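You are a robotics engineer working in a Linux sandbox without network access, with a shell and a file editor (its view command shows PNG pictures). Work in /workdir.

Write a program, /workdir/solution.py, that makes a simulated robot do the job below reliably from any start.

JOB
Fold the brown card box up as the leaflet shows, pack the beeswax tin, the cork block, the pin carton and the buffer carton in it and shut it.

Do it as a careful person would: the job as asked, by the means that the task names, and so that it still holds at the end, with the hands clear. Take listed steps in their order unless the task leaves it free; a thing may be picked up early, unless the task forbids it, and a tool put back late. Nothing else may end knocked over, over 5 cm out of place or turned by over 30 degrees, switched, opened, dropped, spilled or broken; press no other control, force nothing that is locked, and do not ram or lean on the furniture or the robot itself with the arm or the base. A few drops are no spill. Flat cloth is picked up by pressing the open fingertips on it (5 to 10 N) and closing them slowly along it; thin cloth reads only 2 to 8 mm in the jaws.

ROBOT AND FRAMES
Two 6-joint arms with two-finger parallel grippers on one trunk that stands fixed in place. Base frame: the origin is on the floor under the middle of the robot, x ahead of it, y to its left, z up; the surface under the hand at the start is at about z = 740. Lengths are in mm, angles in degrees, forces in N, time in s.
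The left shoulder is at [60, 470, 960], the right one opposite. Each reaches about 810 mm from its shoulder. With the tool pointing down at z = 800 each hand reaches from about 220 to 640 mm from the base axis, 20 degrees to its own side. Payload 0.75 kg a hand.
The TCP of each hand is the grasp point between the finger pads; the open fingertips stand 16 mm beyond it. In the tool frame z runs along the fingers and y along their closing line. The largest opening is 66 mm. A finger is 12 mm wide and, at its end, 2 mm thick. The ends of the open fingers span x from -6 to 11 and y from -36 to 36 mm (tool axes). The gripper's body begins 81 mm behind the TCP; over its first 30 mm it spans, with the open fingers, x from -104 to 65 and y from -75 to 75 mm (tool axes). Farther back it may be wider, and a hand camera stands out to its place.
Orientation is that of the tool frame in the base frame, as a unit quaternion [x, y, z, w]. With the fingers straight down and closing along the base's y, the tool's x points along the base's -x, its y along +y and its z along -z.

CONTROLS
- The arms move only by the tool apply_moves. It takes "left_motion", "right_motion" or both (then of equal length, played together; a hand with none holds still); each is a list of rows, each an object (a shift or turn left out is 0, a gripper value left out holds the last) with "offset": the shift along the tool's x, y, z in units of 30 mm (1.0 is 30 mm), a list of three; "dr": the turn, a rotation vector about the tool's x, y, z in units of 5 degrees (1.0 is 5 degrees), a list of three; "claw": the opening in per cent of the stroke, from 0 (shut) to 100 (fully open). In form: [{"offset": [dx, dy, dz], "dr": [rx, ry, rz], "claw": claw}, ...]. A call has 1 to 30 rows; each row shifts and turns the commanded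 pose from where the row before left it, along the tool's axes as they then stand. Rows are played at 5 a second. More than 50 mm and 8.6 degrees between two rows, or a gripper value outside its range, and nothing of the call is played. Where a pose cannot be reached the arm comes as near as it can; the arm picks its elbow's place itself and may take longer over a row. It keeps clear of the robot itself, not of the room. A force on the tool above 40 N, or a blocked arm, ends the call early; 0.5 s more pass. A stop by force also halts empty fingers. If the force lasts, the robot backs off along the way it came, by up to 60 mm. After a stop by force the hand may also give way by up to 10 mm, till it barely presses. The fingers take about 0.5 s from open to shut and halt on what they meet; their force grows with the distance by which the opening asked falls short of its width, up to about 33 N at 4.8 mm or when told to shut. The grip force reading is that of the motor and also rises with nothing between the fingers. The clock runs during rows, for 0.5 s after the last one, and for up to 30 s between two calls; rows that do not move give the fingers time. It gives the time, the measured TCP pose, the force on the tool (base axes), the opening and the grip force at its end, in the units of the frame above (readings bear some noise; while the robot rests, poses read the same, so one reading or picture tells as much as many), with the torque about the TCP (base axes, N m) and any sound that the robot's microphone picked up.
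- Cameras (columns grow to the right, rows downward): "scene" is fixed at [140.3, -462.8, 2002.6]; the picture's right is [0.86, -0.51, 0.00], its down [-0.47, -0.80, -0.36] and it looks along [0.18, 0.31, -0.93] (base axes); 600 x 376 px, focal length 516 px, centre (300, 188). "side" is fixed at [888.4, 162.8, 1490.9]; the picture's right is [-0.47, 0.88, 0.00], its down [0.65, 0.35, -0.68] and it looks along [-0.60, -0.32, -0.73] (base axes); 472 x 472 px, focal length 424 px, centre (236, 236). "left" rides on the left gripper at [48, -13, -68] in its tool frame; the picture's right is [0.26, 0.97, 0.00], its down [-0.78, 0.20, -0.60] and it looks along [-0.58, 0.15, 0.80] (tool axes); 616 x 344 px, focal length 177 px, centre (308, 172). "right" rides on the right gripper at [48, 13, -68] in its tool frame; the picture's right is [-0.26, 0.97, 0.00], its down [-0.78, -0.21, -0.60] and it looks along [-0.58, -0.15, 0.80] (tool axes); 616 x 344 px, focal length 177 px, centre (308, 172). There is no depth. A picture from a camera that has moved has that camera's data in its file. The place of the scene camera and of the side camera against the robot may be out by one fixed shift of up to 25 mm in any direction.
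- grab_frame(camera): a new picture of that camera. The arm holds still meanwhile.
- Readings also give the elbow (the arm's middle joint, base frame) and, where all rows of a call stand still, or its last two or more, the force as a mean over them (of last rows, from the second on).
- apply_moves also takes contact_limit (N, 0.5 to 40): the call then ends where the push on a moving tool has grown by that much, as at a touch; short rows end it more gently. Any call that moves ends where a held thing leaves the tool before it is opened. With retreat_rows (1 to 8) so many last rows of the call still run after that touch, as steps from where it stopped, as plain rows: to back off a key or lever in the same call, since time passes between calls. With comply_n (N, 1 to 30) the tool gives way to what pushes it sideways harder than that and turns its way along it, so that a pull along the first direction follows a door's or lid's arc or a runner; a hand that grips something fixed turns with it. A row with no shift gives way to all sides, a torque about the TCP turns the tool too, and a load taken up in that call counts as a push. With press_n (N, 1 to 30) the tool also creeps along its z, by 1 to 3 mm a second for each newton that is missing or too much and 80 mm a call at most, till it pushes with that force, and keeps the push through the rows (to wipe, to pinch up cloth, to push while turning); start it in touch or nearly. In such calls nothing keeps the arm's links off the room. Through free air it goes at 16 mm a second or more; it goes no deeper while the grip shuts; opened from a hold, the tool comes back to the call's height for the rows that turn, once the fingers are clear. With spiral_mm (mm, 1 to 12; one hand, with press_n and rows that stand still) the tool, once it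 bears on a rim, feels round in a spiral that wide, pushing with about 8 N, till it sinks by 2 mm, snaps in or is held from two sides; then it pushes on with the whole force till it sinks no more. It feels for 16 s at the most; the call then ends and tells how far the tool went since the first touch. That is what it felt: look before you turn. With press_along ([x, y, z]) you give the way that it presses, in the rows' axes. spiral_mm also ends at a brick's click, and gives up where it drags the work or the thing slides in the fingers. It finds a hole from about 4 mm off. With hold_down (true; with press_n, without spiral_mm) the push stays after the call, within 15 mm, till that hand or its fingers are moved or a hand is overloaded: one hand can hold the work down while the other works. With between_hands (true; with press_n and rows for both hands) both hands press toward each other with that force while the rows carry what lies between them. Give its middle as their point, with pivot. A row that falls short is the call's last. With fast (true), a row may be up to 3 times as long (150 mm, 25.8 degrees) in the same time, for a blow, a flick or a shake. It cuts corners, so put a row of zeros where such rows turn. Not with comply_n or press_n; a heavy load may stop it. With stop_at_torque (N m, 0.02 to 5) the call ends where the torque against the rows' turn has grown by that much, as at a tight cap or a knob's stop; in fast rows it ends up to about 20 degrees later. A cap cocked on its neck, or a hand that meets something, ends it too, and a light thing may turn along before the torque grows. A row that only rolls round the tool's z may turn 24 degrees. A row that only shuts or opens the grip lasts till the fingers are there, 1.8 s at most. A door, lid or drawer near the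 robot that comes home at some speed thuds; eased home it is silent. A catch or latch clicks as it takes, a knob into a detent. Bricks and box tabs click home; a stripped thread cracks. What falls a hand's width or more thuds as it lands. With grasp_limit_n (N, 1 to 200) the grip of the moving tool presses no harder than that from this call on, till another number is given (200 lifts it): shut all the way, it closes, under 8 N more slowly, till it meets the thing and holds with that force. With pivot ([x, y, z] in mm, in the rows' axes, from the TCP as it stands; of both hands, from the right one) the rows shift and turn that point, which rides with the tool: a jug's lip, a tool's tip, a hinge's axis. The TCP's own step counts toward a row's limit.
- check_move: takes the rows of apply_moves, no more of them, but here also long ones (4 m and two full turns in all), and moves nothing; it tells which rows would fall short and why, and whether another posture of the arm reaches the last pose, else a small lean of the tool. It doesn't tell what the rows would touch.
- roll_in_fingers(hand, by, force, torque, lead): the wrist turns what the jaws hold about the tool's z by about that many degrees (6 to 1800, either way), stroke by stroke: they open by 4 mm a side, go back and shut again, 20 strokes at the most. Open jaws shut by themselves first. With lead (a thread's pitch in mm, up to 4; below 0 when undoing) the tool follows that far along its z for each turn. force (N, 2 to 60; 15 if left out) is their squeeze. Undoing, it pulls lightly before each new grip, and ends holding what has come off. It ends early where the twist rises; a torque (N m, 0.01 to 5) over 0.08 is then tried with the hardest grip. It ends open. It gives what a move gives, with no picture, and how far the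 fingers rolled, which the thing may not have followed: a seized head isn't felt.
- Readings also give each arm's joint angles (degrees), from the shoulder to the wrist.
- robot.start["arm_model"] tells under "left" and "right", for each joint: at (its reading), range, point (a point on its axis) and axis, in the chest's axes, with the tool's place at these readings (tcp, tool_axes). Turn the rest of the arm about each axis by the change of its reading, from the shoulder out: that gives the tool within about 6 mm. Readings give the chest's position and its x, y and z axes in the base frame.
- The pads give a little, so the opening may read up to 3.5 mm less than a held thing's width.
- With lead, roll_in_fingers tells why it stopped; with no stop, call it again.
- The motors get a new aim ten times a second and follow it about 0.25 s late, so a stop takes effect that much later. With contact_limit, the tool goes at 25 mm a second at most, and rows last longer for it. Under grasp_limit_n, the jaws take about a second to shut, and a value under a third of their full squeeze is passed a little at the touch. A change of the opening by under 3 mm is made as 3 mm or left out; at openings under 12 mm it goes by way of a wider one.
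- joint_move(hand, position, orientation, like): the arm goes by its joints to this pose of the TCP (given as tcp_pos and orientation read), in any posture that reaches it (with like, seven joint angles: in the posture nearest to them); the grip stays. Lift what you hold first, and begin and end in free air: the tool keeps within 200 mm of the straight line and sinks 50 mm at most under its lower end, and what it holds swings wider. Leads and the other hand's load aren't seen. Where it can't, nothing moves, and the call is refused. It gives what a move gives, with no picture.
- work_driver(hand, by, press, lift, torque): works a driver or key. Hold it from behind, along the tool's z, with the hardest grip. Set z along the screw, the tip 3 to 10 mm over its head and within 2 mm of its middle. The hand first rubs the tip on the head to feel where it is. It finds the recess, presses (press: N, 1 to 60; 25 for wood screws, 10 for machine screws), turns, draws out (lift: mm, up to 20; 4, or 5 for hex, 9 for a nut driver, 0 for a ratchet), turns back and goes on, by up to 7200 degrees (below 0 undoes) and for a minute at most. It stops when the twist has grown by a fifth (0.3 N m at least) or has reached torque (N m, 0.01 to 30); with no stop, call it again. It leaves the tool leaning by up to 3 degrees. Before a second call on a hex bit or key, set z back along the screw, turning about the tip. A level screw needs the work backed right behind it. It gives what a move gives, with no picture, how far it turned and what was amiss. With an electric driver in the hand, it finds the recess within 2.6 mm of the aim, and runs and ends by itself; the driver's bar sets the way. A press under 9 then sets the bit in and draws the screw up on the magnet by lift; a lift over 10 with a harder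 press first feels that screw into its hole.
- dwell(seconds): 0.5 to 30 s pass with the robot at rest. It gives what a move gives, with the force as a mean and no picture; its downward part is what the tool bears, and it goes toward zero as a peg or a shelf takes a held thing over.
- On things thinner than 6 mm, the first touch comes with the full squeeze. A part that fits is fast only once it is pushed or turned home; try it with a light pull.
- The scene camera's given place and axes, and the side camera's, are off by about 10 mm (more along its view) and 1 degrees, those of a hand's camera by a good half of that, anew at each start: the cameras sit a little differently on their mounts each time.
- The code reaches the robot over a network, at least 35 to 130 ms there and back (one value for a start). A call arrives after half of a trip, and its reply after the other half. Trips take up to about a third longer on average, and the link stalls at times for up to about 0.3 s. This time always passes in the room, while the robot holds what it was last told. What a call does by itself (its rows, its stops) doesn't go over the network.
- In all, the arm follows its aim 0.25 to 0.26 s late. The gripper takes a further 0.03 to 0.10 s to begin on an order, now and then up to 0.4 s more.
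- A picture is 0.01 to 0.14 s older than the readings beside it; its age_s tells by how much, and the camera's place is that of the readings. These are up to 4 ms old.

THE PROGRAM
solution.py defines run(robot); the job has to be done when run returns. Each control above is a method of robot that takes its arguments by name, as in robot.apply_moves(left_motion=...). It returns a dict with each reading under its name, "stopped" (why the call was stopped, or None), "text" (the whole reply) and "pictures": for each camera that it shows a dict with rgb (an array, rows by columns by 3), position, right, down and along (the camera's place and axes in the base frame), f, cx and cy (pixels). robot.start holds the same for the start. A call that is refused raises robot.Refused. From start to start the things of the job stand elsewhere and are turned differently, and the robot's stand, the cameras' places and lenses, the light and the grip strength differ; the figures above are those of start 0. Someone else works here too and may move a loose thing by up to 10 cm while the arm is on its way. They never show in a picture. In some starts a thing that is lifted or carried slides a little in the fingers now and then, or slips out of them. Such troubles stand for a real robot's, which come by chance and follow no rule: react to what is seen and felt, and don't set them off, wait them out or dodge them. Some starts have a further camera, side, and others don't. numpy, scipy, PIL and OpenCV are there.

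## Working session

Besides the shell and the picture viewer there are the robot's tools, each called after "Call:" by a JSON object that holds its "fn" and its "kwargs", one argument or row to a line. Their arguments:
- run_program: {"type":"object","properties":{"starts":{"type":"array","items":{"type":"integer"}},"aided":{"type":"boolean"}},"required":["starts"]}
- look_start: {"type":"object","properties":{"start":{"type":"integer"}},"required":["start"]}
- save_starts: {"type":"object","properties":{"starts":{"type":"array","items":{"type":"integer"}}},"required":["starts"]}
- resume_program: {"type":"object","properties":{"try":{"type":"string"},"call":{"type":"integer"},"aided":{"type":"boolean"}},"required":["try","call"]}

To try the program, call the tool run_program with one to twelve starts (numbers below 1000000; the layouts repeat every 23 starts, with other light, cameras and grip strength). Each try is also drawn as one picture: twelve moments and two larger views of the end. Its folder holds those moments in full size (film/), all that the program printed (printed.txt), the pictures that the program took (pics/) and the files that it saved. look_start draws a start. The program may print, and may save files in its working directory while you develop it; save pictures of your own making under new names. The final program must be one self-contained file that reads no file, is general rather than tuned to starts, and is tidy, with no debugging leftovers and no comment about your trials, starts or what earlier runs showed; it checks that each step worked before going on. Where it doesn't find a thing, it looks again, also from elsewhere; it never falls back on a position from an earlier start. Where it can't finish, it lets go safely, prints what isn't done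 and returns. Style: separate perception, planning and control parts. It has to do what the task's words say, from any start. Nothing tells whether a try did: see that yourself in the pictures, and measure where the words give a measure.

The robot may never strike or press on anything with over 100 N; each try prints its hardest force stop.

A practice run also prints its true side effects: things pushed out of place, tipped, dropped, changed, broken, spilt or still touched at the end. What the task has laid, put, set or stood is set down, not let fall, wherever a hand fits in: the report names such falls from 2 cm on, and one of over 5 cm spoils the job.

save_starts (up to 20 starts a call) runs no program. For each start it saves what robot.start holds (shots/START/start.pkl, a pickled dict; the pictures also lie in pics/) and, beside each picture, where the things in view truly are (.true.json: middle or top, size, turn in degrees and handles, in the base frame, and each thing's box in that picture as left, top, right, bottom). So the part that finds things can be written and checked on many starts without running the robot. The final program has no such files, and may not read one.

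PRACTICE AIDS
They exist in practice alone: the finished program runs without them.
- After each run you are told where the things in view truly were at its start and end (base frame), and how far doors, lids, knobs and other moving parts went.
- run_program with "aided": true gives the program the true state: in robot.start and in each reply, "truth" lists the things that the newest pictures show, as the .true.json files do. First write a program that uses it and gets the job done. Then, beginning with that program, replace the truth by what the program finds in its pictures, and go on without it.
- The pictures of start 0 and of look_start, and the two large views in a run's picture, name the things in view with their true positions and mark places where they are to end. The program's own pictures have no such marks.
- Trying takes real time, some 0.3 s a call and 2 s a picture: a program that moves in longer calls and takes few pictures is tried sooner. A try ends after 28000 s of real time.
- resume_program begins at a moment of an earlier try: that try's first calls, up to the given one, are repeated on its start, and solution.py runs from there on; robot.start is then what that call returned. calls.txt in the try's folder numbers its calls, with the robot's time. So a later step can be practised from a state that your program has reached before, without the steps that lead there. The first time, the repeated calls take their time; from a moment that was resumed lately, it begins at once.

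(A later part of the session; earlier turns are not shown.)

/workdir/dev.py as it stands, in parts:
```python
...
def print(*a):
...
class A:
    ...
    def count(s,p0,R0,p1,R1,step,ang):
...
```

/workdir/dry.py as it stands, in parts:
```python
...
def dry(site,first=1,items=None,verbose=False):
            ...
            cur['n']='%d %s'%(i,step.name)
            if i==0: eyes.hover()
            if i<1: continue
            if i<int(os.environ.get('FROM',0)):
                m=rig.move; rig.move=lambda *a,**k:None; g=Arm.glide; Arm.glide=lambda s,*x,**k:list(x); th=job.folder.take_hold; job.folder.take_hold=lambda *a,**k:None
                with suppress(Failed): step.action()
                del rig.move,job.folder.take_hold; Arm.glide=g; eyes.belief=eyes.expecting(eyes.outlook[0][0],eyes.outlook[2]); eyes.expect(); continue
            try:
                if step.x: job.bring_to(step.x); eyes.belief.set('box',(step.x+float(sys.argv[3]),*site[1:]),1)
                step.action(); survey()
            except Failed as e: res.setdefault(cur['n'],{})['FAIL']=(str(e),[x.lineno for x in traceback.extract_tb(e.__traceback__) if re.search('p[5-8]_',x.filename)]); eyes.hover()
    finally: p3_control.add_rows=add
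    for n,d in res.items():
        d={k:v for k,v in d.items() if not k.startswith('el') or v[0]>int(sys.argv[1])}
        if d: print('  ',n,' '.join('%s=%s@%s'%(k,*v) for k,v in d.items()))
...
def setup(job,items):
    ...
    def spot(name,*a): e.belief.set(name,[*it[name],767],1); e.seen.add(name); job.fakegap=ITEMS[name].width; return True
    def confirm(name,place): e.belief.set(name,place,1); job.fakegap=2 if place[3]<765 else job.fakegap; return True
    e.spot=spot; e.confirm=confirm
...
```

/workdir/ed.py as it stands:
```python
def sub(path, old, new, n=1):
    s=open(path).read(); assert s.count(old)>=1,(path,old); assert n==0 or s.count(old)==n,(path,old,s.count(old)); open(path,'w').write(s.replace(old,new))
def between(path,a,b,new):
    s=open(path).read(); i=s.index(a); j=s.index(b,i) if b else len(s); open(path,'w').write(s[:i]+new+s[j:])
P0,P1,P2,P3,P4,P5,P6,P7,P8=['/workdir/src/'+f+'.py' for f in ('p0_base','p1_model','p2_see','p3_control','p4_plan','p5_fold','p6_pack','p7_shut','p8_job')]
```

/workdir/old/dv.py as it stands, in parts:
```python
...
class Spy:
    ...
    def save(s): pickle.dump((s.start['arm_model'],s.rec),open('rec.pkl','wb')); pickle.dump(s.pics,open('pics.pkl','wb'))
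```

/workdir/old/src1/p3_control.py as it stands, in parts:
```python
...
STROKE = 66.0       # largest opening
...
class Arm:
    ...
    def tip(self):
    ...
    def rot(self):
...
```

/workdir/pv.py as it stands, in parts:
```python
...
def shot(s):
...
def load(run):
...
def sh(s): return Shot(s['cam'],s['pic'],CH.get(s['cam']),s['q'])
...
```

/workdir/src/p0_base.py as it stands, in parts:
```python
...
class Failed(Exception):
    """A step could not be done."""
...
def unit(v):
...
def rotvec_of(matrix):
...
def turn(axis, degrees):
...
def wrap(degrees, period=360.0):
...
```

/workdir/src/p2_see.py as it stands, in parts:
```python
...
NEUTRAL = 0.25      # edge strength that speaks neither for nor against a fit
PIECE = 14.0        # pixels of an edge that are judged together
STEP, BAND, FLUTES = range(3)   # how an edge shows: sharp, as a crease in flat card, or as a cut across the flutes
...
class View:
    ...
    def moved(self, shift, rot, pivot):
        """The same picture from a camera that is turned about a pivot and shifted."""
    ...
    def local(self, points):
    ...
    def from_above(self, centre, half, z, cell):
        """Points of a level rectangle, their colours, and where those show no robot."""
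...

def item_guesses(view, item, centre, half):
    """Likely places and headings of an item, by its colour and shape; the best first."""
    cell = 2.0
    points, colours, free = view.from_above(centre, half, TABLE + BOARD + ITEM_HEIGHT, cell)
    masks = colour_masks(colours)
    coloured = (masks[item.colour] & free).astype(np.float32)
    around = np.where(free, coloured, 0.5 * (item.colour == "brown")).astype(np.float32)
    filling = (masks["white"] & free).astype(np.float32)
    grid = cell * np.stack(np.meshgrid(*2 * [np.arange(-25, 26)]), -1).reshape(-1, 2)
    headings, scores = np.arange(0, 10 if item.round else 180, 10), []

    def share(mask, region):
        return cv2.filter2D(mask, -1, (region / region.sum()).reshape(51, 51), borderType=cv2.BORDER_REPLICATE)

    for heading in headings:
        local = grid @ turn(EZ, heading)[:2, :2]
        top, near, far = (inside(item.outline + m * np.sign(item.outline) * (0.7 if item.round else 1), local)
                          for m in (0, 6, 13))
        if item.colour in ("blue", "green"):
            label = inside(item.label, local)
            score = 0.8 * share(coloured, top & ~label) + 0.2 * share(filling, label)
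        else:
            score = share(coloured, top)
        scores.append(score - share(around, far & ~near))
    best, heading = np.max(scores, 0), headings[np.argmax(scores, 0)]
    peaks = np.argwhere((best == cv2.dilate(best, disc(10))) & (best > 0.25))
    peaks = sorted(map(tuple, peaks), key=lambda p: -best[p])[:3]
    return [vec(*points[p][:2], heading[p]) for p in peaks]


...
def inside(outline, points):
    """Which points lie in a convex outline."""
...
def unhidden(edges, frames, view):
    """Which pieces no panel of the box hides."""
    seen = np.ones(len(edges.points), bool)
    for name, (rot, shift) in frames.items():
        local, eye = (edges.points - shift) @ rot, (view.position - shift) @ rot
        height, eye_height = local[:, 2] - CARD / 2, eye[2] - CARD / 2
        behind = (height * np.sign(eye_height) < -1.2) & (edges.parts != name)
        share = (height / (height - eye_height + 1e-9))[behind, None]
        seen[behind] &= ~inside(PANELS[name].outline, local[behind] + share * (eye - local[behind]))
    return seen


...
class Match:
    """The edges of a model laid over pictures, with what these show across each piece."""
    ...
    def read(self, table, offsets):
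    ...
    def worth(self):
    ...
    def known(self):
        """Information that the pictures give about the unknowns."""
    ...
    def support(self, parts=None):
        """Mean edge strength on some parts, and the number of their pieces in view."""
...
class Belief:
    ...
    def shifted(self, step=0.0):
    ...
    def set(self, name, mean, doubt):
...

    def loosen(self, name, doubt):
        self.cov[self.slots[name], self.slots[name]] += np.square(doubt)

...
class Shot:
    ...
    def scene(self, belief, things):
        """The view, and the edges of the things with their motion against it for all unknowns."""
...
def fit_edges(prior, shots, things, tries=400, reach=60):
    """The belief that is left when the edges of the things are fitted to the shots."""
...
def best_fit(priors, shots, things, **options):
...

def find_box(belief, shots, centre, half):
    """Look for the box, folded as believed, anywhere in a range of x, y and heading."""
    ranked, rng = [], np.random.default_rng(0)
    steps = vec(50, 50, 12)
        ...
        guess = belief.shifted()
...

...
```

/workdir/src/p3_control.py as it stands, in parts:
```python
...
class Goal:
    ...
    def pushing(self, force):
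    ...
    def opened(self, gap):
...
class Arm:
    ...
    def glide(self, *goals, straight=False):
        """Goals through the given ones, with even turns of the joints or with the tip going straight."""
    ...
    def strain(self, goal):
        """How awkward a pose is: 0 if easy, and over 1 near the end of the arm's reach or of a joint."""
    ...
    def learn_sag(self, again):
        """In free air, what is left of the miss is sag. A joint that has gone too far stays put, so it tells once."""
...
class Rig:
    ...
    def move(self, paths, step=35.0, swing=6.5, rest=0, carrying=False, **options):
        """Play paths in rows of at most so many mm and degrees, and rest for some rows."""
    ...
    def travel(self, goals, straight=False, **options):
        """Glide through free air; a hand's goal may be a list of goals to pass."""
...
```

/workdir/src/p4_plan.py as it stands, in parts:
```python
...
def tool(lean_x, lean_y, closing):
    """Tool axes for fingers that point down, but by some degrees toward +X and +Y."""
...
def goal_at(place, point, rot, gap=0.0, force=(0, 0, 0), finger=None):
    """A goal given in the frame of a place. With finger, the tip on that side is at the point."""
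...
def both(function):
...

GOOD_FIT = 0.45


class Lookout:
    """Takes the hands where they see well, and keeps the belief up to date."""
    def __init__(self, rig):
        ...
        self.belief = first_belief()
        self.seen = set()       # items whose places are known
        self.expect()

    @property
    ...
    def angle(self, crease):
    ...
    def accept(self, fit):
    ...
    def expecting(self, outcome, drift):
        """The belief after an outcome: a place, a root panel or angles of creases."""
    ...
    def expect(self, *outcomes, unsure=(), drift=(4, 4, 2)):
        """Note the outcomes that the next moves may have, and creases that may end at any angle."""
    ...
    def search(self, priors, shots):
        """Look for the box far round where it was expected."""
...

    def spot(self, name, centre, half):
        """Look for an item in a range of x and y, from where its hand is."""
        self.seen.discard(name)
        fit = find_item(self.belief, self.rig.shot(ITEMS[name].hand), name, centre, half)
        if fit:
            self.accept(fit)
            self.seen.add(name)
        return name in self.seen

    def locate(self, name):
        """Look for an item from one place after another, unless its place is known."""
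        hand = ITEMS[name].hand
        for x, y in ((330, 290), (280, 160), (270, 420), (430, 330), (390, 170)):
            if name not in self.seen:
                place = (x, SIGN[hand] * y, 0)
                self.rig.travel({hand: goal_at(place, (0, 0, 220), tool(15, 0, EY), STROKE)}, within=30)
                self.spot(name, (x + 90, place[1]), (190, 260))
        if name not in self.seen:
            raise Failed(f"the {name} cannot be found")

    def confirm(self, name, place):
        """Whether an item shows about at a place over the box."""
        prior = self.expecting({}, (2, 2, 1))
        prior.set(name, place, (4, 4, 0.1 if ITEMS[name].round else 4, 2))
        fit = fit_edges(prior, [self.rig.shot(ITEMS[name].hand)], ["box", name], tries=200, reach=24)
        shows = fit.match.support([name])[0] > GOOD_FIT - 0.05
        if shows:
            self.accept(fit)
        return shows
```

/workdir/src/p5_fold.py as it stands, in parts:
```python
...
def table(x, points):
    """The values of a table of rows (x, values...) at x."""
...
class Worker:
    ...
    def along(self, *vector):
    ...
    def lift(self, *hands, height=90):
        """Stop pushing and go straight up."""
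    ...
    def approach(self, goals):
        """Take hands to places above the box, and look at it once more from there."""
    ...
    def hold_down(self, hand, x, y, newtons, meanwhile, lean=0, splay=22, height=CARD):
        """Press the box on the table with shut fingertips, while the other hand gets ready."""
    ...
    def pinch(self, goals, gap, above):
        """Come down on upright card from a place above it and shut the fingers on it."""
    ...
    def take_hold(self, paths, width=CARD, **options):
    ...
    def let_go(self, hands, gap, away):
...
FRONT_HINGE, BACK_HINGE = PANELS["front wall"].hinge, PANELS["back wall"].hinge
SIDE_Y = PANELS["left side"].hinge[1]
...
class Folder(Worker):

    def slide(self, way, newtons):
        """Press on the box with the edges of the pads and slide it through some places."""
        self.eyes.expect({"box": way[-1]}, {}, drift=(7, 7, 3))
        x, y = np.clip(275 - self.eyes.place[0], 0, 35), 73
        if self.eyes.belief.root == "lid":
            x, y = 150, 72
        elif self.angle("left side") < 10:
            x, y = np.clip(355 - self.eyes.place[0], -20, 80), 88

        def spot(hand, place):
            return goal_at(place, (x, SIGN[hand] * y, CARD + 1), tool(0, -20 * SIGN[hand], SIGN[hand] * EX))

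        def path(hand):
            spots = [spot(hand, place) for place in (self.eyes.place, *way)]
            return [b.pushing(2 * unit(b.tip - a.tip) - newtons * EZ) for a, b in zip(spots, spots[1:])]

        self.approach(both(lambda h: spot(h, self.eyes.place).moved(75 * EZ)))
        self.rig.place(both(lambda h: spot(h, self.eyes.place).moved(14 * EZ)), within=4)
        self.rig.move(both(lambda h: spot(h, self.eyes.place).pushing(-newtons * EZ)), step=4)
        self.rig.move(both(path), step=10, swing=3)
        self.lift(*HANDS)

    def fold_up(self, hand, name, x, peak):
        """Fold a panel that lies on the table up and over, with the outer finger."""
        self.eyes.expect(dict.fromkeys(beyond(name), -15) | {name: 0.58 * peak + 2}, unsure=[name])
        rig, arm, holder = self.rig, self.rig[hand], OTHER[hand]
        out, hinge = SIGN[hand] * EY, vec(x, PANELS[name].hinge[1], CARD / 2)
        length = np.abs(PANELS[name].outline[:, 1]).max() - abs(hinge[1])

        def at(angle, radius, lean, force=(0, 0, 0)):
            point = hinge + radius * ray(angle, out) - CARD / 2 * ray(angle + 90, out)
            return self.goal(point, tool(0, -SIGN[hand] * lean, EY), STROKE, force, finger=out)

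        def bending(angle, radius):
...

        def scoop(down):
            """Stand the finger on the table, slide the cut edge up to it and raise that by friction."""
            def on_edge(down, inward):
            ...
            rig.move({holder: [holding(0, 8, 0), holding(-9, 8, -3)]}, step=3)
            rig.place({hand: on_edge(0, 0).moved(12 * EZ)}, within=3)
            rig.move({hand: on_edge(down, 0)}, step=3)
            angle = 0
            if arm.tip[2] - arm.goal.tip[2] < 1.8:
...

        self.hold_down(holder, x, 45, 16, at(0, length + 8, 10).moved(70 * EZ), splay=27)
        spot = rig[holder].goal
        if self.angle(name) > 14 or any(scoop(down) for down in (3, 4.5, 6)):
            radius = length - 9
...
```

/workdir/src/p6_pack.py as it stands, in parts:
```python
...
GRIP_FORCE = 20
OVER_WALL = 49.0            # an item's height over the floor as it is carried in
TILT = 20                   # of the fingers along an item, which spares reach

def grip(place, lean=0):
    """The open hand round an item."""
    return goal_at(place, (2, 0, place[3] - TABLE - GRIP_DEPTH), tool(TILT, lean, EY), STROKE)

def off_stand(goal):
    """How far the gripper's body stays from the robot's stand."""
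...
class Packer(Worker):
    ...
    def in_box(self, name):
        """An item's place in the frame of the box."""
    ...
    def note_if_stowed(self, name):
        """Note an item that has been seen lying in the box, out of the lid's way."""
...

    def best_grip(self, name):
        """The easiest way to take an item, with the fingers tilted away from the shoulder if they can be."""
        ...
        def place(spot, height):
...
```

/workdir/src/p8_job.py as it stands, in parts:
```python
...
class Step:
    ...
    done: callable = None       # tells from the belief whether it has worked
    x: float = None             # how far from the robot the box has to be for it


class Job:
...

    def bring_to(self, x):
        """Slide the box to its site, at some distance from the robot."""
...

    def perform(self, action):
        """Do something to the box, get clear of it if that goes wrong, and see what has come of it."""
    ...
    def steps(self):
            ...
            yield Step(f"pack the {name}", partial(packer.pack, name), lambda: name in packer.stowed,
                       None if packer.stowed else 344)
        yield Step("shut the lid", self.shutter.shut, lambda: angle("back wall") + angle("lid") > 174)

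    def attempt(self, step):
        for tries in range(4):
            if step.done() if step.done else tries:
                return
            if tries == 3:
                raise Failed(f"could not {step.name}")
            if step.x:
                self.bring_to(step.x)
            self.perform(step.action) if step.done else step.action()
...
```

```bash
cd /workdir && python3 - <<'E'
from ed import *
between(P5,"    def slide(self","    def fold_up(",'''    def slide(self, way, newtons):
        """Press on the flat blank with shut fingers and slide it through some places."""
        self.eyes.expect({"box": way[-1]}, {}, drift=(7, 7, 3))
        x, y = np.clip(355 - self.eyes.place[0], -20, 80), 88 if self.angle("left side") < 10 else 66

        def spot(hand, place):
            return goal_at(place, (x, SIGN[hand] * y, CARD), tool(0, -18 * SIGN[hand], EY))

        def path(hand):
            spots = [spot(hand, place) for place in (self.eyes.place, *way)]
            return [b.pushing(2 * unit(b.tip - a.tip) - newtons * EZ) for a, b in zip(spots, spots[1:])]

        self.approach(both(lambda h: spot(h, self.eyes.place).moved(75 * EZ)))
        self.rig.place(both(lambda h: spot(h, self.eyes.place).moved(14 * EZ)), within=4)
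        self.rig.move(both(lambda h: spot(h, self.eyes.place).pushing(-newtons * EZ)), step=4)
        self.rig.move(both(path), step=10, swing=3)
        self.lift(*HANDS)

    def drag(self, way):
        """Hold the box by its sides and draw it over the table through some places."""
        self.eyes.expect({"box": way[-1]}, {}, drift=(5, 5, 3))
        x, slope = (18, self.angle("back wall")) if self.eyes.belief.root == "lid" else (-20, 0)

        def on_side(hand, place=self.eyes.place):
            point = BACK_HINGE + turn(EY, slope) @ (vec(x, SIGN[hand] * SIDE_Y, 28) - BACK_HINGE)
            return goal_at(place, point, tool(-4, -4 * SIGN[hand], EY))

        self.approach(both(lambda h: on_side(h).opened(30).moved(85 * EZ)))
        self.pinch(both(on_side), 30, 40 * EZ)
        self.rig.move(both(lambda h: [on_side(h, place) for place in way]), step=10, swing=3)
        self.let_go(HANDS, 26, 70 * EZ)

''')
sub(P5,'''        def scoop(down):
            """Stand the finger on the table, slide the cut edge up to it and raise that by friction."""''','''        def scoop(down, wide):
            """Stand the finger on the table, bring it and the cut edge together and raise that by friction."""''')
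sub(P5,'''            rig.place({hand: on_edge(0, 0).moved(12 * EZ)}, within=3)
            rig.move({hand: on_edge(down, 0)}, step=3)
''','''            rig.place({hand: on_edge(0, 0).moved(self.along(wide * out + 12 * EZ))}, within=3)
            rig.move({hand: on_edge(down, 0).moved(self.along(wide * out))}, step=3)
''')
sub(P5,"self.hold_down(holder, x, 45, 16,","self.hold_down(holder, x, 39, 16,")
sub(P5,"any(scoop(down) for down in (3, 4.5, 6))","any(scoop(*how) for how in ((3, 1.5), (4, 5), (5, 8), (6, 4)))")
between(P8,"    def bring_to(","    def perform(",'''    def bring_to(self, x, leeway):
        """Move the box to its site, at some distance from the robot."""
        site = vec(x, *self.site[1:])
        for slack, newtons in ((1.0, 5), (1.1, 5), (1.3, 7), (1.6, 9), (2.0, 0)):
            if (np.abs(self.eyes.place - site) < leeway * slack * vec(8, 12, 4.5)).all():
                return
            if newtons:
                way = self.room.way(self.eyes.place, site)
                sides_up = min(self.eyes.angle(hand + " side") for hand in HANDS) > 70
                self.perform(partial(self.folder.drag, way) if sides_up else partial(self.folder.slide, way, newtons))
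        raise Failed("the box does not slide to its site")

''')
sub(P8,"    x: float = None             # how far from the robot the box has to be for it\n","    x: float = None             # how far from the robot the box has to be for it\n    leeway: float = 1.0         # in that place\n")
sub(P8,'''                       None if packer.stowed else 344)''','''                       344, 2 if packer.stowed else 1)''')
sub(P8,'''angle("back wall") + angle("lid") > 174)''','''angle("back wall") + angle("lid") > 174, 344, 2.5)''')
sub(P8,"self.bring_to(step.x)","self.bring_to(step.x, step.leeway)")
sub('dry.py',"job.bring_to(step.x);","job.bring_to(step.x,step.leeway);")
E
python3 dry.py 585 "[(340,-108,-3),(340,18,4)]" 4 2>&1 | cut -c1-200 | head -80; grep -n "def drag\|def fold_up" src/p5_fold.py
```

```text
(340, -108, -3)
   3 fold the right side up jump=14@177
   6 fold the front wall up ell=589@65<231 liml1=5@65<231 jump=15@225 plat=10@227
   7 bend the wall top ell=588@33 liml1=4@33 hands=6@269
   8 roll the inner wall in hands=2@65 plat=14@307
   11 fold the back wall up ell=588@227 plat=11@55<52 liml1=3@227
   12 fold the left wing in ell=591@164<175 liml1=6@164<175
   13 fold the right wing in ell=592@33 liml1=1@160<175
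   15 fold the flap jump=20@353
   16 pack the beeswax tin body:left wing=2@130<44 body:right wing=2@130<44 body:flap=10@65<131
   17 pack the cork block ell=587@33
   20 shut the lid body:flap=-1@99 hands=12@65<45 body:lid=6@74 body:left wing=2@101 jump=14@59 plat=3@72
(340, 18, 4)
   2 fold the left side up jump=16@177
   4 fold the left front ear in plat=14@197
   6 fold the front wall up plat=8@227
   7 bend the wall top hands=6@269
   8 roll the inner wall in hands=2@65
   11 fold the back wall up plat=11@55<52
   15 fold the flap elr=590@348 plat=12@33
   16 pack the beeswax tin body:left wing=2@130<44 body:right wing=2@130<44 body:flap=10@65<131
   20 shut the lid elr=587@37<40 body:flap=-1@99 hands=12@65<45 plat=1@46 body:lid=6@74 body:left wing=2@101
119:    def drag(self, way):
133:    def fold_up(self, hand, name, x, peak):
```

```bash
cd /workdir && cat vf.py t12.py | head -70; python3 - <<'E'
import pickle,sys,numpy as np
sys.path.insert(0,'/workdir/src')
from p8_job import *
from PIL import Image
rows=[]
for r,ns in (('087_start33',(358,361,371,387)),('087_start30',None),('087_start28',None)):
    shots,fits=pickle.load(open(f'runs/{r}/shots.pkl','rb'))
    if ns is None:
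        L=[l for l in open(f'runs/{r}/log.txt') if l.startswith('== 17')][0]; n0=int(L.split('@')[1].split()[0])
        c=[s for s in shots if s['n']>n0 and s['cam']=='left'][:4]; c=[c[0],c[1],c[3]]
    else: c=[s for s in shots if s['n'] in ns][:3]
    rows.append(np.hstack([s['pic']['rgb'] for s in c]))
Image.fromarray(np.vstack(rows)).save('v/a.png')
E
```

```text
# vf.py RUN callnumber_of_fit [scale] [things]: draw the fit accepted at that call on the last pictures
from pv import *
S,F=load(sys.argv[1]); ims=[]; sc=float(sys.argv[3]) if len(sys.argv)>3 else 1
for n in map(int,sys.argv[2].split(',')):
    b=[b for k,b in F if k<=n][-1]; ns=[k for k in (n-1,n) if k in S]; shots=[sh(S[k]) for k in ns]
    things=['box']+[k for k in ITEMS if b[k][3]>0]
    m=matchof(b,shots,things); ims+=draw(m,'#%d'%n,sc)
    print(n,' '.join('%s %.2f/%.0f;'%(p,*m.support([p])) for p in sorted(set(m.parts))))
mont(ims,2)
from pv import *
S,F=load('080_start8'); ims=[]
for n,name in ((327,'beeswax tin'),(346,'cork block'),(379,'pin carton'),(398,'buffer carton'),(325,'beeswax tin'),(344,'cork block')):
    b=[b for k,b in F if k<=n][-1]; T=S[n]['T'][name]; fit=find_item(b,sh(S[n]),name,T['centre'][:2],(70,70)); b=fit.belief;  v=sh(S[n]).view(b); p=b[name]
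    print(n,p[[0,1,3]]-T['centre']-vec(0,0,9),fit.match.support())
    g=np.stack(np.meshgrid(np.arange(-50,50,.25),np.arange(-40,40,.25),[0.]),-1)[:,:,0]@turn(EZ,p[2]).T+p[[0,1,3]]
    im=cv2.remap(v.rgb[...,::-1].copy(),v.project(g).astype(np.float32),None,cv2.INTER_CUBIC)
    for o in (ITEMS[name].outline,ITEMS[name].label):
        if o is not None:
            for c in o: cv2.circle(im,tuple(((c+(50,40))*4).astype(int).tolist()),2,(0,0,255),-1)
    c=(v.position-p[[0,1,3]])@turn(EZ,p[2]); cv2.putText(im,'%d cam %s'%(n,np.round(c)),(3,14),0,0.45,(0,0,0),1); ims.append(im)
mont(ims,3)
```

View /workdir/v/a.png

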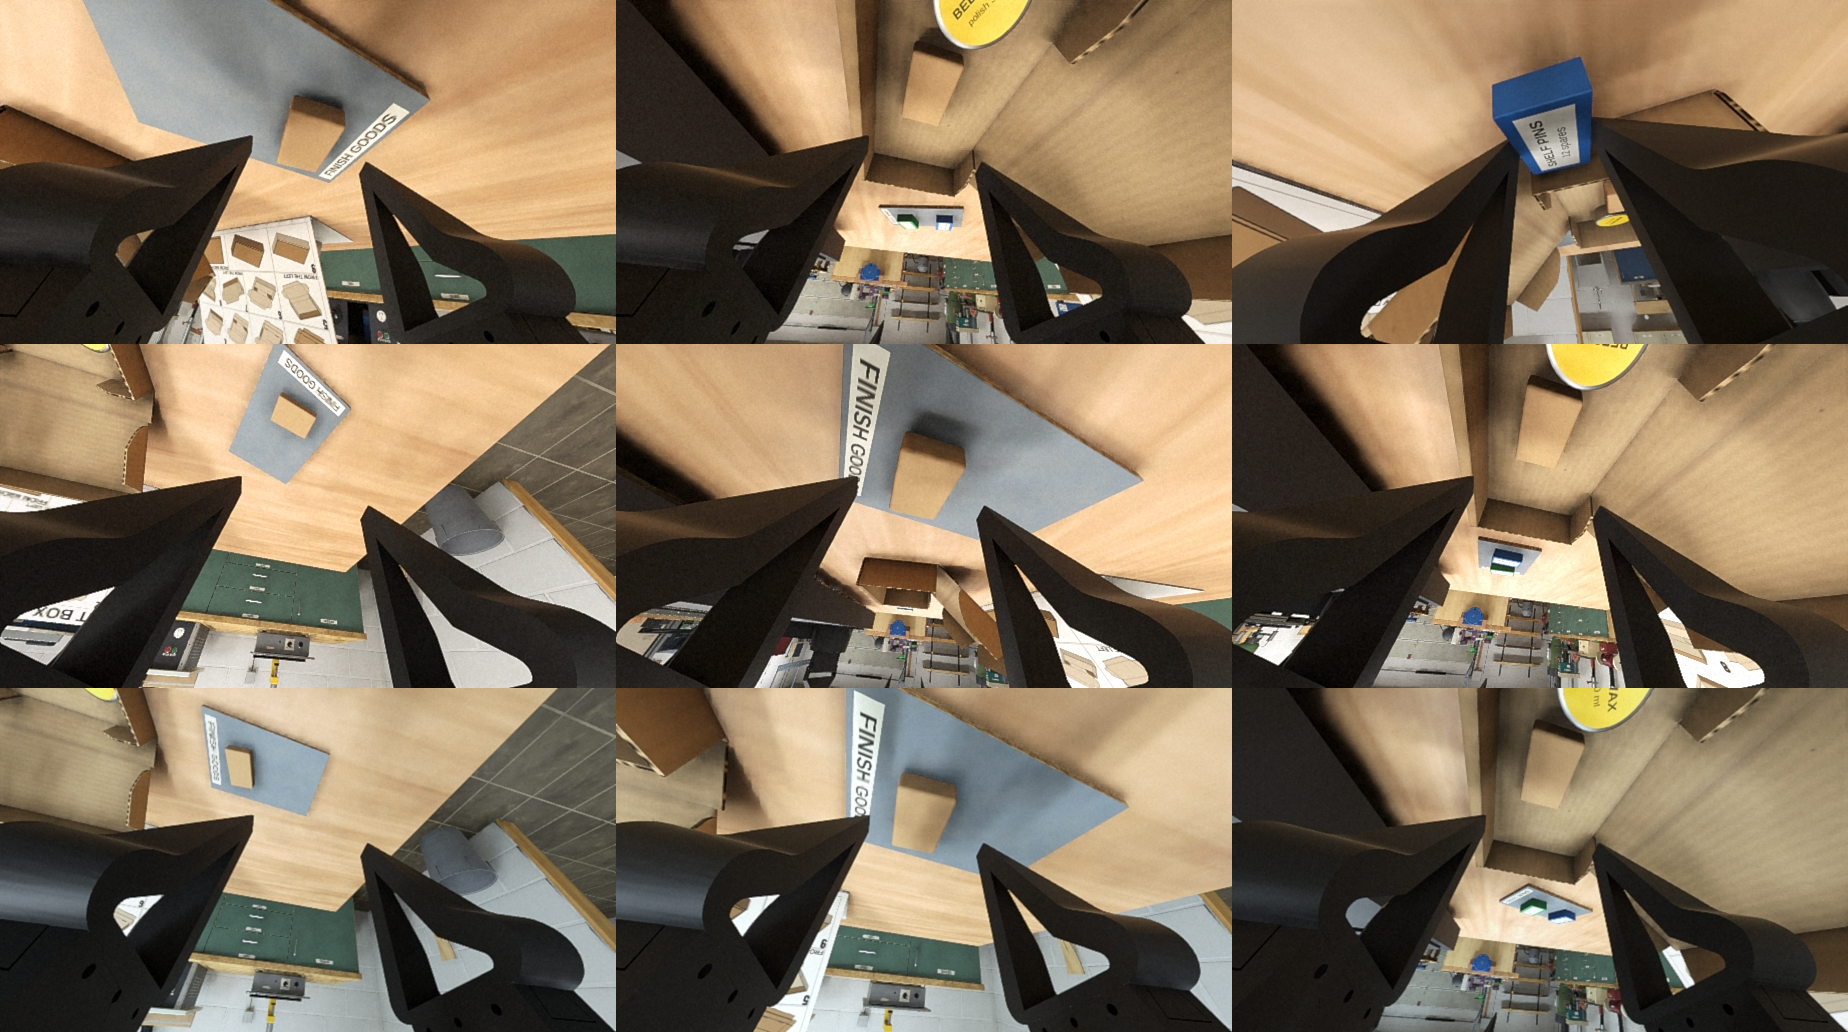

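```bash
cd /workdir && python3 - <<'E'
from ed import *
sub(P2,'''def item_guesses(view, item, centre, half):''','''def item_guesses(view, item, centre, half, top):''')
sub(P2,"view.from_above(centre, half, TABLE + BOARD + ITEM_HEIGHT, cell)","view.from_above(centre, half, top, cell)")
sub(P2,'''        seen[behind] &= ~inside(PANELS[name].outline, local[behind] + share * (eye - local[behind]))
    return seen''','''        seen[behind] &= ~inside(PANELS[name].outline, local[behind] + share * (eye - local[behind]))
    seen[0] |= not seen.any()
    return seen''')
between(P2,"def find_box(",None,'''def places_by_edges(belief, shots, thing, centre, half, steps):
    """Likely places and headings of a thing in some range, by its edges alone; the best first."""
    ranked, rng, slots = [], np.random.default_rng(0), belief.slots[thing][:3]
    for place in itertools.product(*(c + s * np.arange(-(h // s), h // s + 1) for c, h, s in zip(centre, half, steps))):
        guess = belief.shifted()
        guess.mean[slots] = place
        root = np.eye(len(guess.mean))[:, slots] * steps / 2

        def match_at(units, reach):
            scenes = [shot.scene(guess.shifted(root @ units), [thing]) for shot in shots]
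            return Match([(view, replace(edges, motion=edges.motion @ root)) for view, edges in scenes], reach)

        units = match_at(np.zeros(3), 30).search(np.zeros(3), (4, 2.5, 1.5), 60, rng)[0]
        ranked.append((match_at(units, 4).worth(), place + units * steps / 2))
    return [place for _, place in sorted(ranked, key=lambda entry: -entry[0])[:6]]


def find_box(belief, shots, centre, half):
    """Look for the box, folded as believed, anywhere in a range of x, y and heading."""
    places = places_by_edges(belief, shots, "box", centre, half, vec(50, 50, 12))
    return best_fit([belief.having("box", place, (6, 6, 2)) for place in places], shots, ["box"], tries=100)


def find_item(belief, shot, name, centre, half):
    """Look for an item in a range of x and y. Gives None if nothing is like it."""
    item, view = ITEMS[name], shot.view(belief)
    on_board, on_floor = TABLE + BOARD + ITEM_HEIGHT, TABLE + CARD + ITEM_HEIGHT

    def fitted(places, top, doubt):
        priors = [belief.having(name, [*place, top], (doubt + 1, doubt + 1, 0.1 if item.round else 6, doubt)) for place in places]
        fits = [fit_edges(prior, [shot], [name], tries=100, reach=24) for prior in priors]
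        fits = [fit for fit in fits if fit.match.support()[0] > GOOD_ITEM_FIT and fit.match.support()[1] > 5]
        return max(fits, key=lambda fit: fit.worth, default=None)

    fit = fitted(item_guesses(view, item, centre, half, on_board)[:1], on_board - 2, 5)
    if not fit and item.colour == "brown" and max(half) < 100:
        guess = belief.having(name, (0, 0, 0, on_floor), 1)
        fit = fitted(places_by_edges(guess, [shot], name, (*centre, 0), (*half, 75), vec(24, 24, 25)), on_floor, 5)
    return fit
''')
sub(P2,'''    def loosen(self, name, doubt):''','''    def having(self, name, mean, doubt):
        other = self.shifted()
        other.set(name, mean, doubt)
        return other

    def loosen(self, name, doubt):''')
sub(P2,'''PIECE = 14.0 ''','''GOOD_FIT, GOOD_ITEM_FIT = 0.45, 0.48
PIECE = 14.0 ''')
sub(P4,'''GOOD_FIT = 0.45


class Lookout''','''class Lookout''')
E
cat pv.py; cat > t14.py <<'E'
# item finder on all saved locate/pick pictures
from pv import *
import time
for r in sys.argv[1:]:
  for d in sorted(glob.glob('runs/%s*'%r)):
    S,F=load(d[5:]); L=open(d+'/log.txt').read().split('\n'); o=[]
    for i,l in enumerate(L):
        m=re.match(r'#(\d+) spot:\d+ pic',l)
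        if not m: continue
    step=None
    ns=[]
    txt=open(d+'/log.txt').read()
    for m in re.finditer(r'#(\d+) (locate|pick_up):\d+ [^\n]*\n(?:#\d+ spot[^\n]*\n)?  fit [^\n]*?  (beeswax|cork|pin|buffer) ',txt):
        n=int(m[1])+1; name=[k for k in ITEMS if k.startswith(m[3])][0]
        if n not in S: continue
        b=[b for k,b in F if k<n][-1]; T=S[n]['T'].get(name); old=[b for k,b in F if k==n][0][name]
        t=time.time(); fit=find_item(b,sh(S[n]),name,old[:2]+(9,-7),(90,90))
        if not fit: o.append('%s %s NONE'%(m[3][:4],m[2][0])); continue
        p=fit.belief[name]; o.append('%s%s %.2f/%.0f z%+.1f d%.1f'%(m[3][:2],m[2][0].upper(),*fit.match.support(),p[3]-T['centre'][2]-9,np.linalg.norm(p[:2]-old[:2])))
    if o: print(d[5:],' | '.join(o))
E
python3 t14.py 085 087
```

```text
"""offline perception helpers"""
import sys,glob,pickle,time
sys.path.insert(0,'/workdir/src')
from p2_see import *
np.set_printoptions(precision=1,suppress=True,linewidth=200)
TN={n:'brown card box '+n.replace(' wing',' lid wing').replace('flap','lid flap') for n in CREASES}
def truebox(T):
    b=T['brown card box']; ang={n:T.get(TN[n],{}).get('now',0.) for n in CREASES}
    if b['tilt']>20:
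        t=T['brown card box back wall']; y=-unit(vec(*t['axis'][:2],0)); x=np.cross(y,EZ)
        return Box(vec(*t['pivot'][:2],740)-61.5*x,np.degrees(np.arctan2(x[1],x[0])),ang,'lid')
    return Box(vec(*b['centre'][:2],740),b['yaw']+90,ang)
def tippose(p):
    h=p['cam']; R=Rotation.from_quat(p['reading'][h+'_orientation']).as_matrix(); return np.array(p['reading'][h+'_tcp_pos'])+16*R[:,2],R
def draw(match,txt='',sc=1):
    ims=[]
    for view,edges in match.scenes:
        im=cv2.resize(view.rgb[...,::-1],None,fx=sc,fy=sc,interpolation=cv2.INTER_CUBIC)
        px=view.project(edges.points); ch=((px>-2)&(px<view.size+2)).all(1)&(view.local(edges.points)[:,2]>25); ch[0]=True
        _,_,_,st,seen=profiles(view,edges,4); e=edges.take(ch)
        for p,a,s,ok,c in zip(e.points,e.along,st[:,3:5].max(1),seen[:,4],e.kinds):
            if ok: cv2.line(im,*[tuple(int(x) for x in (view.project(p+k*a*.25)+.5)*sc*16-8) for k in(1,-1)],[(255,0,0),(0,130,0),(255,255,0)][c] if s>0.4 else (0,0,255) if c<2 else (255,0,255),1,cv2.LINE_AA,4)
        cv2.putText(im,txt,(3,14),0,0.45,(0,0,0),3); cv2.putText(im,txt,(3,14),0,0.45,(255,255,255),1); ims.append(im)
    return ims
_m=pickle.load(open('/workdir/shots/0/start.pkl','rb'))
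CH={h:Chain(_m['arm_model'][h],np.array(_m['chest position'])) for h in HANDS}
def mkshot(p):
    h=p['cam']
    if h not in HANDS: return Shot(h,p['pic'])
    tip,R=tippose(p); return Shot(h,p['pic'],CH[h],CH[h].inverse(tip,R,np.radians(np.array(p['reading'][h+'_joint angles'])[JOINTS]))[0])
def mont(ims,cols,name='v/a.png'):
    h=max(i.shape[0] for i in ims); w=max(i.shape[1] for i in ims)
    ims=[cv2.copyMakeBorder(i,0,h-i.shape[0],0,w-i.shape[1],0) for i in ims]
    while len(ims)%cols: ims.append(np.zeros_like(ims[0]))
    cv2.imwrite(name,np.vstack([np.hstack(ims[i:i+cols]) for i in range(0,len(ims),cols)]))
import json
def shot(s):
    S=pickle.load(open('shots/%d/start.pkl'%s,'rb')); T={}
    for f in glob.glob('shots/%d/pics/*.true.json'%s):
        j=json.load(open(f)); j=j if isinstance(j,list) else j.get('things',j)
        for t in j: T[t['name']]=t
    return S,T
def load(run):
    shots,fits=pickle.load(open(glob.glob('/workdir/runs/%s*/shots.pkl'%run)[0],'rb'))
    return {s['n']:s for s in shots},fits
def sh(s): return Shot(s['cam'],s['pic'],CH.get(s['cam']),s['q'])
def matchof(b,shots,things,reach=4): return Match([s.scene(b,things) for s in shots],reach)
085_start24 beL 0.66/9 z-1.4 d2.0 | beP 0.78/12 z-3.3 d1.8 | coL 0.74/12 z+0.1 d1.1 | coP 0.69/23 z-2.6 d2.1 | piL 0.63/12 z+1.1 d2.3 | piP 0.70/33 z-1.7 d1.9 | buL 0.63/17 z-0.9 d1.3 | buP 0.67/33 z+0.1 d1.0
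085_start25 beL 0.70/6 z-1.2 d1.0 | beP 0.77/12 z-3.5 d1.7 | coL 0.71/9 z+0.2 d3.0 | coP 0.67/20 z-2.8 d3.0 | piL 0.73/14 z-1.0 d1.1 | piP 0.76/21 z-3.4 d1.6 | buL 0.71/13 z-0.6 d1.8 | buP 0.77/23 z-2.8 d2.3
085_start26 beL 0.67/9 z-1.8 d1.1 | beP 0.78/12 z-3.0 d1.9 | coL 0.68/9 z+0.4 d3.7 | coP 0.66/22 z-2.9 d3.4 | piL 0.75/19 z-1.6 d0.6 | piP 0.57/34 z-1.1 d0.8 | buL 0.72/15 z-0.9 d0.9 | buP 0.63/34 z-0.4 d0.8
087_start27 beL 0.55/11 z-2.3 d2.1 | beP 0.78/16 z-3.0 d1.1 | coL 0.70/6 z-1.7 d1.4 | coP 0.72/20 z-2.9 d1.7 | piL 0.60/8 z+0.1 d2.7 | piP 0.77/37 z-1.9 d0.8 | buL 0.60/8 z+2.0 d3.4 | buP 0.76/23 z-1.8 d1.2 | buP 0.66/30 z-3.0 d1.7
087_start28 beL 0.60/9 z-2.1 d1.8 | beP 0.78/11 z-3.9 d1.7 | coL 0.71/13 z-0.6 d2.0 | coP 0.69/20 z-2.2 d2.0 | piL 0.65/13 z-1.4 d1.9 | piP 0.70/34 z+0.5 d0.3 | buL 0.63/18 z-1.1 d0.3 | buP 0.68/25 z-0.5 d0.2
087_start29 beL 0.65/11 z-2.3 d1.1 | beP 0.79/14 z-3.1 d1.6 | coL 0.64/14 z-1.2 d1.4 | coP 0.69/21 z-1.9 d1.8 | piL 0.72/22 z-1.2 d0.5 | piP 0.63/34 z-3.5 d2.6 | buL 0.63/14 z-1.4 d0.9 | buP 0.71/25 z-2.4 d2.5 | buL 0.62/14 z-2.0 d1.4 | buP 0.78/25 z-1.7 d1.2 | buL 0.64/14 z-1.9 d1.5 | buP 0.75/25 z-2.2 d2.4
087_start30 beL 0.62/9 z-1.1 d1.4 | beP 0.78/11 z-3.5 d1.4 | coL 0.72/13 z-1.6 d0.6 | coP 0.71/15 z-2.2 d2.1 | piL 0.74/23 z-1.1 d0.4 | piP 0.62/29 z-2.5 d1.7 | buL 0.66/25 z-0.9 d0.3 | buP 0.74/20 z-2.1 d1.6
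087_start32 beL 0.62/9 z-1.7 d1.8 | beP 0.79/11 z-3.1 d1.8 | coL 0.67/10 z+0.6 d2.2 | coP 0.71/22 z-2.1 d1.9 | piL 0.67/9 z+2.0 d2.2 | piP 0.63/25 z-3.8 d3.4 | buL 0.66/13 z-0.9 d1.6 | buP 0.71/21 z-2.7 d1.3
087_start33 beL 0.58/11 z-2.9 d3.2 | beP 0.77/11 z-4.9 d2.6 | coL 0.67/10 z-0.6 d1.9 | coP 0.69/14 z-1.9 d2.7 | piL 0.69/16 z-1.2 d0.8 | piP 0.79/24 z-2.2 d0.8 | buL 0.69/21 z-1.2 d0.6 | buP 0.79/21 z-2.3 d1.5
```

```bash
cd /workdir && python3 - <<'E'
from ed import *
between(P2,"def find_item(",None,'''def find_item(belief, shot, name, centre, half):
    """Look for an item in a range of x and y. Gives None if nothing is like it."""
    item, view = ITEMS[name], shot.view(belief)
    on_board, low_down = TABLE + ITEM_HEIGHT + vec(BOARD, CARD / 2)

    def fitted(places, top, doubt):
        doubts = doubt + 1, doubt + 1, 0.1 if item.round else 6, doubt
        fits = [fit_edges(belief.having(name, [*place, top], doubts), [shot], [name], tries=100, reach=24) for place in places]
        fits = [fit for fit in fits if fit.match.support()[0] > GOOD_ITEM_FIT and fit.match.support()[1] > 4]
        return max(fits, key=lambda fit: fit.worth, default=None)

    fit = fitted(item_guesses(view, item, centre, half, on_board - 2)[:1], on_board - 2, 5)
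    if not fit and item.colour == "brown" and max(half) < 100:      # off its board it is coloured like all round it
        lying = belief.having(name, (0, 0, 0, low_down), 1)
        fit = fitted(places_by_edges(lying, [shot], name, (*centre, 0), (*half, 75), vec(24, 24, 25)), low_down, 5)
    if fit and fit.belief[name][3] < on_board + 3:
        *place, top = fit.belief[name]
        fit = fitted([place], on_board if top > low_down + 1 else low_down, 2) or fit
    return fit
''')
between(P4,"    def spot(self",None,'''    def spot(self, name, centre, half):
        """Look for an item in a range of x and y, from where its hand is."""
        self.seen.discard(name)
        self.last_places[name] = centre if max(half) < 100 else None
        fit = find_item(self.belief, self.rig.shot(ITEMS[name].hand), name, centre, half)
        if fit:
            self.accept(fit)
            self.seen.add(name)
        return name in self.seen

    def locate(self, name):
        """Look for an item from one place after another, unless its place is known."""
        hand, last = ITEMS[name].hand, self.last_places.get(name)
        ranges = [((x, SIGN[hand] * y), (190, 260)) for x, y in ((420, 290), (370, 160), (360, 420), (520, 330), (480, 170))]
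        ranges += [(self.place[:2] + (0, SIGN[hand] * y), (75, 99)) for y in (40, 200)]
        if last is not None:
            ranges[:0] = [(last, (75, 75))]
            ranges[2:2] = [(last + shift, (99, 99)) for shift in ((0, 60), (0, -60))]
        for (x, y), half in ranges:
            if name not in self.seen:
                back, height = (90, 220) if max(half) > 100 else (45, 170)
                self.rig.travel({hand: goal_at((max(x - back, 265), y, 0), (0, 0, height), tool(15, 0, EY), STROKE)}, within=30)
                self.spot(name, vec(x, y), half)
        if name not in self.seen:
            raise Failed(f"the {name} cannot be found")

    def confirm(self, name, place, sunk=0):
        """Whether an item shows about at a place over the box, or up to so much lower."""
        doubts = 4, 4, 0.1 if ITEMS[name].round else 4, 2
        box = self.expecting({}, (2, 2, 1))
        priors = [box.having(name, place - (0, 0, 0, down), doubts) for down in range(0, sunk + 1, 6)]
        fit = best_fit(priors, [self.rig.shot(ITEMS[name].hand)], ["box", name], tries=200, reach=24)
        if fit.match.support(list(PANELS))[0] < GOOD_FIT - 0.07:
            raise Failed("the box is not where it was")
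        shows = fit.match.support([name])[0] > GOOD_FIT - 0.05
        if shows:
            self.accept(fit)
        return shows
''')
sub(P4,'''        self.seen = set()       # items whose places are known
''','''        self.seen = set()       # items whose places are known
        self.last_places = {}   # x and y near which items have been
''')
sub(P4,'''        self.last_places[name] = centre if max(half) < 100 else None
''','')
sub(P4,'''            self.seen.add(name)
        return''','''            self.seen.add(name)
            self.last_places[name] = self.belief[name][:2]
        return''')
sub(P6,'''OVER_WALL = 49.0            # an item's height over the floor as it is carried in
''','''ARC = [(180, 42), (145, 62), (68, 62), (55, 42)]    # an item's height over the floor as it is carried in, by Y
''')
sub(P6,'''    return goal_at(place, (2, 0, place[3] - TABLE - GRIP_DEPTH), tool(TILT, lean, EY), STROKE)''',
'''    return goal_at(place, (2, 0, place[3] - TABLE - GRIP_DEPTH + abs(lean) / 4), tool(TILT, lean, EY), STROKE)''')
between(P6,"    def best_grip(",None,'''    def by_box(self, name):
        return (np.abs(self.in_box(name)[:2]) < (110, 165)).all()

    def best_grip(self, name):
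        """The easiest way to take an item, with the fingers tilted away from the shoulder if they can be."""
        item, place = ITEMS[name], self.eyes.belief[name]
        arm = self.rig[item.hand]
        offset = place[:2] - arm.chain.points[0][:2]
        outward = self.eyes.place[2] - 90 * SIGN[item.hand] if self.by_box(name) else np.degrees(np.arctan2(*offset[::-1]))
        heading = outward + (0 if item.round else wrap(place[2] - outward, 180))
        headings = heading + (vec(0, 30, -30, 60, -60) if item.round else vec(0, 180))
        goals = [(grip(vec(*place[:2], h, place[3]), lean), abs(lean) / 20) for h in headings for lean in (0, 6, -6, 12, -12, 18, -18)]
        return min(goals, key=lambda g: max(arm.strain(g[0]), 1.5) + max(10 - off_stand(g[0]), 0) / 6 + g[1])[0]

    def close_in(self, name):
        """Bring the hand over an item till it shows where the hand is aimed. Gives the grip."""
        eyes = self.eyes
        for _ in range(6):
            eyes.locate(name)
            aim = self.best_grip(name)
            near = aim.moved(-(58 if self.by_box(name) else 32) * aim.rot[:, 2])
            self.rig.travel({ITEMS[name].hand: [near.moved(50 * EZ), near]}, straight=True, within=3)
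            if eyes.spot(name, aim.tip[:2], (90, 90)):
                goal = self.best_grip(name)
                if np.linalg.norm(goal.tip - aim.tip) < 8 and np.linalg.norm(rotvec_of(goal.rot @ aim.rot.T)) < 0.2:
                    eyes.seen.discard(name)
                    return goal
        raise Failed(f"the {name} does not stay where it is seen")

    def pick_up(self, name, goal):
        item, rig = ITEMS[name], self.rig
        hand, gap = item.hand, item.width + 10 if self.by_box(name) else STROKE
        try:
            rig.move({hand: [goal.moved(-back * goal.rot[:, 2]).opened(gap) for back in (24, 0)]}, step=5, contact_limit=13)
        except Failed:
            if rig[hand].tip[2] > goal.tip[2] + 6:
                raise
            goal = rig[hand].goal.moved(3 * EZ)     # the fingertips have met what the item lies on
        self.take_hold({hand: goal.opened(0)}, item.width, grasp_limit_n=GRIP_FORCE)

    def carry(self, name, path, **options):
        arm = self.rig[ITEMS[name].hand]
        try:
            self.rig.move({arm.hand: path}, carrying=True, **options)
        finally:
            self.eyes.last_places[name] = arm.tip[:2]
            if arm.gap < ITEMS[name].width - 6:
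                arm.trail = []
        if not arm.trail:
            raise Failed(f"the {name} has slipped out")

    def put_in(self, name):
        """Carry the held item low over the wall, see how it sits in the fingers and set it down."""
        item, rig, eyes = ITEMS[name], self.rig, self.eyes
        hand, s, slot, carry = item.hand, SIGN[item.hand], self.slot(name), partial(self.carry, name)

        def place(spot, height):
            x, y, top = self.goal((*spot, CARD + ITEM_HEIGHT + height), np.eye(3)).tip
            return vec(x, y, eyes.place[2] - 90 * s, top)

        def above(spot, height):
            return grip(place(spot, height)).opened(0)

        start, out = rig[hand].goal, s * self.in_box(name)[1]
        carry(start.moved((above(slot, table(out, ARC[::-1])).tip - start.tip) * EZ), step=12)
        arc = [above((slot[0], s * y), height) for y, height in ARC if s * slot[1] < y < out]
        carry(rig[hand].glide(*arc, above(slot, 42), straight=True), step=20)
        rig[hand].learn_sag(again=False)
        carry(above(slot, 32), step=12)
        held, spot, lower = place(slot, 32) + np.insert(rig[hand].tip - rig[hand].goal.tip, 2, 0), slot, 0
        if eyes.confirm(name, held, sunk=12):
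            spot, lower = slot - (eyes.belief[name] - held)[:2] @ turn(EZ, eyes.place[2])[:2, :2], (held - eyes.belief[name])[3]
        rig[hand].learn_sag(again=False)
        carry([above(spot, 24 + lower), above(spot, 4 + lower), above(spot, lower).pushing(-2 * EZ)], step=5)
        if rig[hand].tip[2] > rig[hand].goal.tip[2] + 8:
            raise Failed(f"the {name} does not go down to the floor")
        self.let_go([hand], item.width + 6, 30 * EZ)
        rig.move({hand: [above(spot, 65).opened(item.width + 6), above(spot, 70).opened(STROKE)]}, rest=2)
        if eyes.confirm(name, place(slot, 0)):
            self.note_if_stowed(name)

    def pack(self, name):
        self.eyes.expect()
        goal = self.close_in(name)
        self.note_if_stowed(name)
        if name not in self.stowed:
            self.pick_up(name, goal)
            self.put_in(name)
        self.lift(ITEMS[name].hand, height=120)
''')
sub(P8,'''    leeway: float = 1.0         # in that place
''','''    leeway: float = 1.0         # in that place
    tries: int = 3
''')
sub(P8,"344, 2 if packer.stowed else 1)","344, 2 if packer.stowed else 1, tries=6)")
sub(P8,'''        for tries in range(4):
            if step.done() if step.done else tries:
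                return
            if tries == 3:''','''        for tries in itertools.count():
            if step.done() if step.done else tries:
                return
            if tries == step.tries:''')
sub('dry.py',"def confirm(name,place):","def confirm(name,place,**k):")
E
python3 t14.py 087_start3 | cut -c1-250; FROM=16 IT=0 python3 dry.py 585 "[(340,-108,-3),(340,18,4)]" 4 2>&1 | grep -v " 20 " | cut -c1-200;  FROM=16 IT=1 python3 dry.py 585 "[(340,-108,-3),(340,-40,4)]" 4 2>&1 | grep -v " 20 "| cut -c1-200
```

```text
087_start30 beL 0.62/9 z-0.3 d1.5 | beP 0.77/11 z-2.2 d1.0 | coL 0.72/13 z-0.0 d0.5 | coP 0.70/15 z-1.5 d2.4 | piL 0.74/23 z-0.0 d0.5 | piP 0.60/30 z-1.6 d1.8 | buL 0.65/25 z-0.1 d0.6 | buP 0.77/21 z-1.1 d0.8
087_start32 beL 0.60/9 z-0.2 d1.9 | beP 0.78/11 z-1.6 d1.2 | coL 0.67/10 z+0.1 d3.2 | coP 0.70/22 z-1.4 d2.1 | piL 0.68/9 z+0.6 d4.7 | piP 0.63/25 z-2.1 d2.6 | buL 0.69/13 z-0.1 d2.2 | buP 0.72/21 z-1.4 d0.9
087_start33 beL 0.56/11 z-0.4 d3.0 | beP 0.74/10 z-2.5 d1.7 | coL 0.69/10 z+0.1 d2.4 | coP 0.69/14 z-1.3 d3.0 | piL 0.70/16 z-0.1 d1.4 | piP 0.61/28 z-2.4 d3.6 | buL 0.71/21 z-0.0 d0.5 | buP 0.77/22 z-1.0 d0.6
(340, -108, -3)
   16 pack the beeswax tin plat=6@130<45 body:left wing=3@130<45 body:right wing=2@130<45 body:flap=0@65<131 body:lid=11@130<45
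   17 pack the cork block ell=587@33
(340, 18, 4)
   16 pack the beeswax tin plat=6@130<45 body:left wing=2@130<45 body:right wing=2@130<45 body:flap=-1@130<45 body:lid=11@130<45
(340, -108, -3)
   16 pack the beeswax tin plat=6@130<45 body:left wing=3@130<45 body:right wing=2@130<45 body:flap=0@65<131 body:lid=11@130<45
   17 pack the cork block ell=587@33
   18 pack the pin carton box:lid=-1@76 body:right wing=-1@98<119 body:flap=-1@55<93 body:lid=2@55<93
   19 pack the buffer carton plat=6@55<93
(340, -40, 4)
   16 pack the beeswax tin plat=6@130<45 body:left wing=2@130<45 body:right wing=2@130<45 body:flap=-1@130<45 body:lid=11@130<45
   19 pack the buffer carton plat=6@55<93
```

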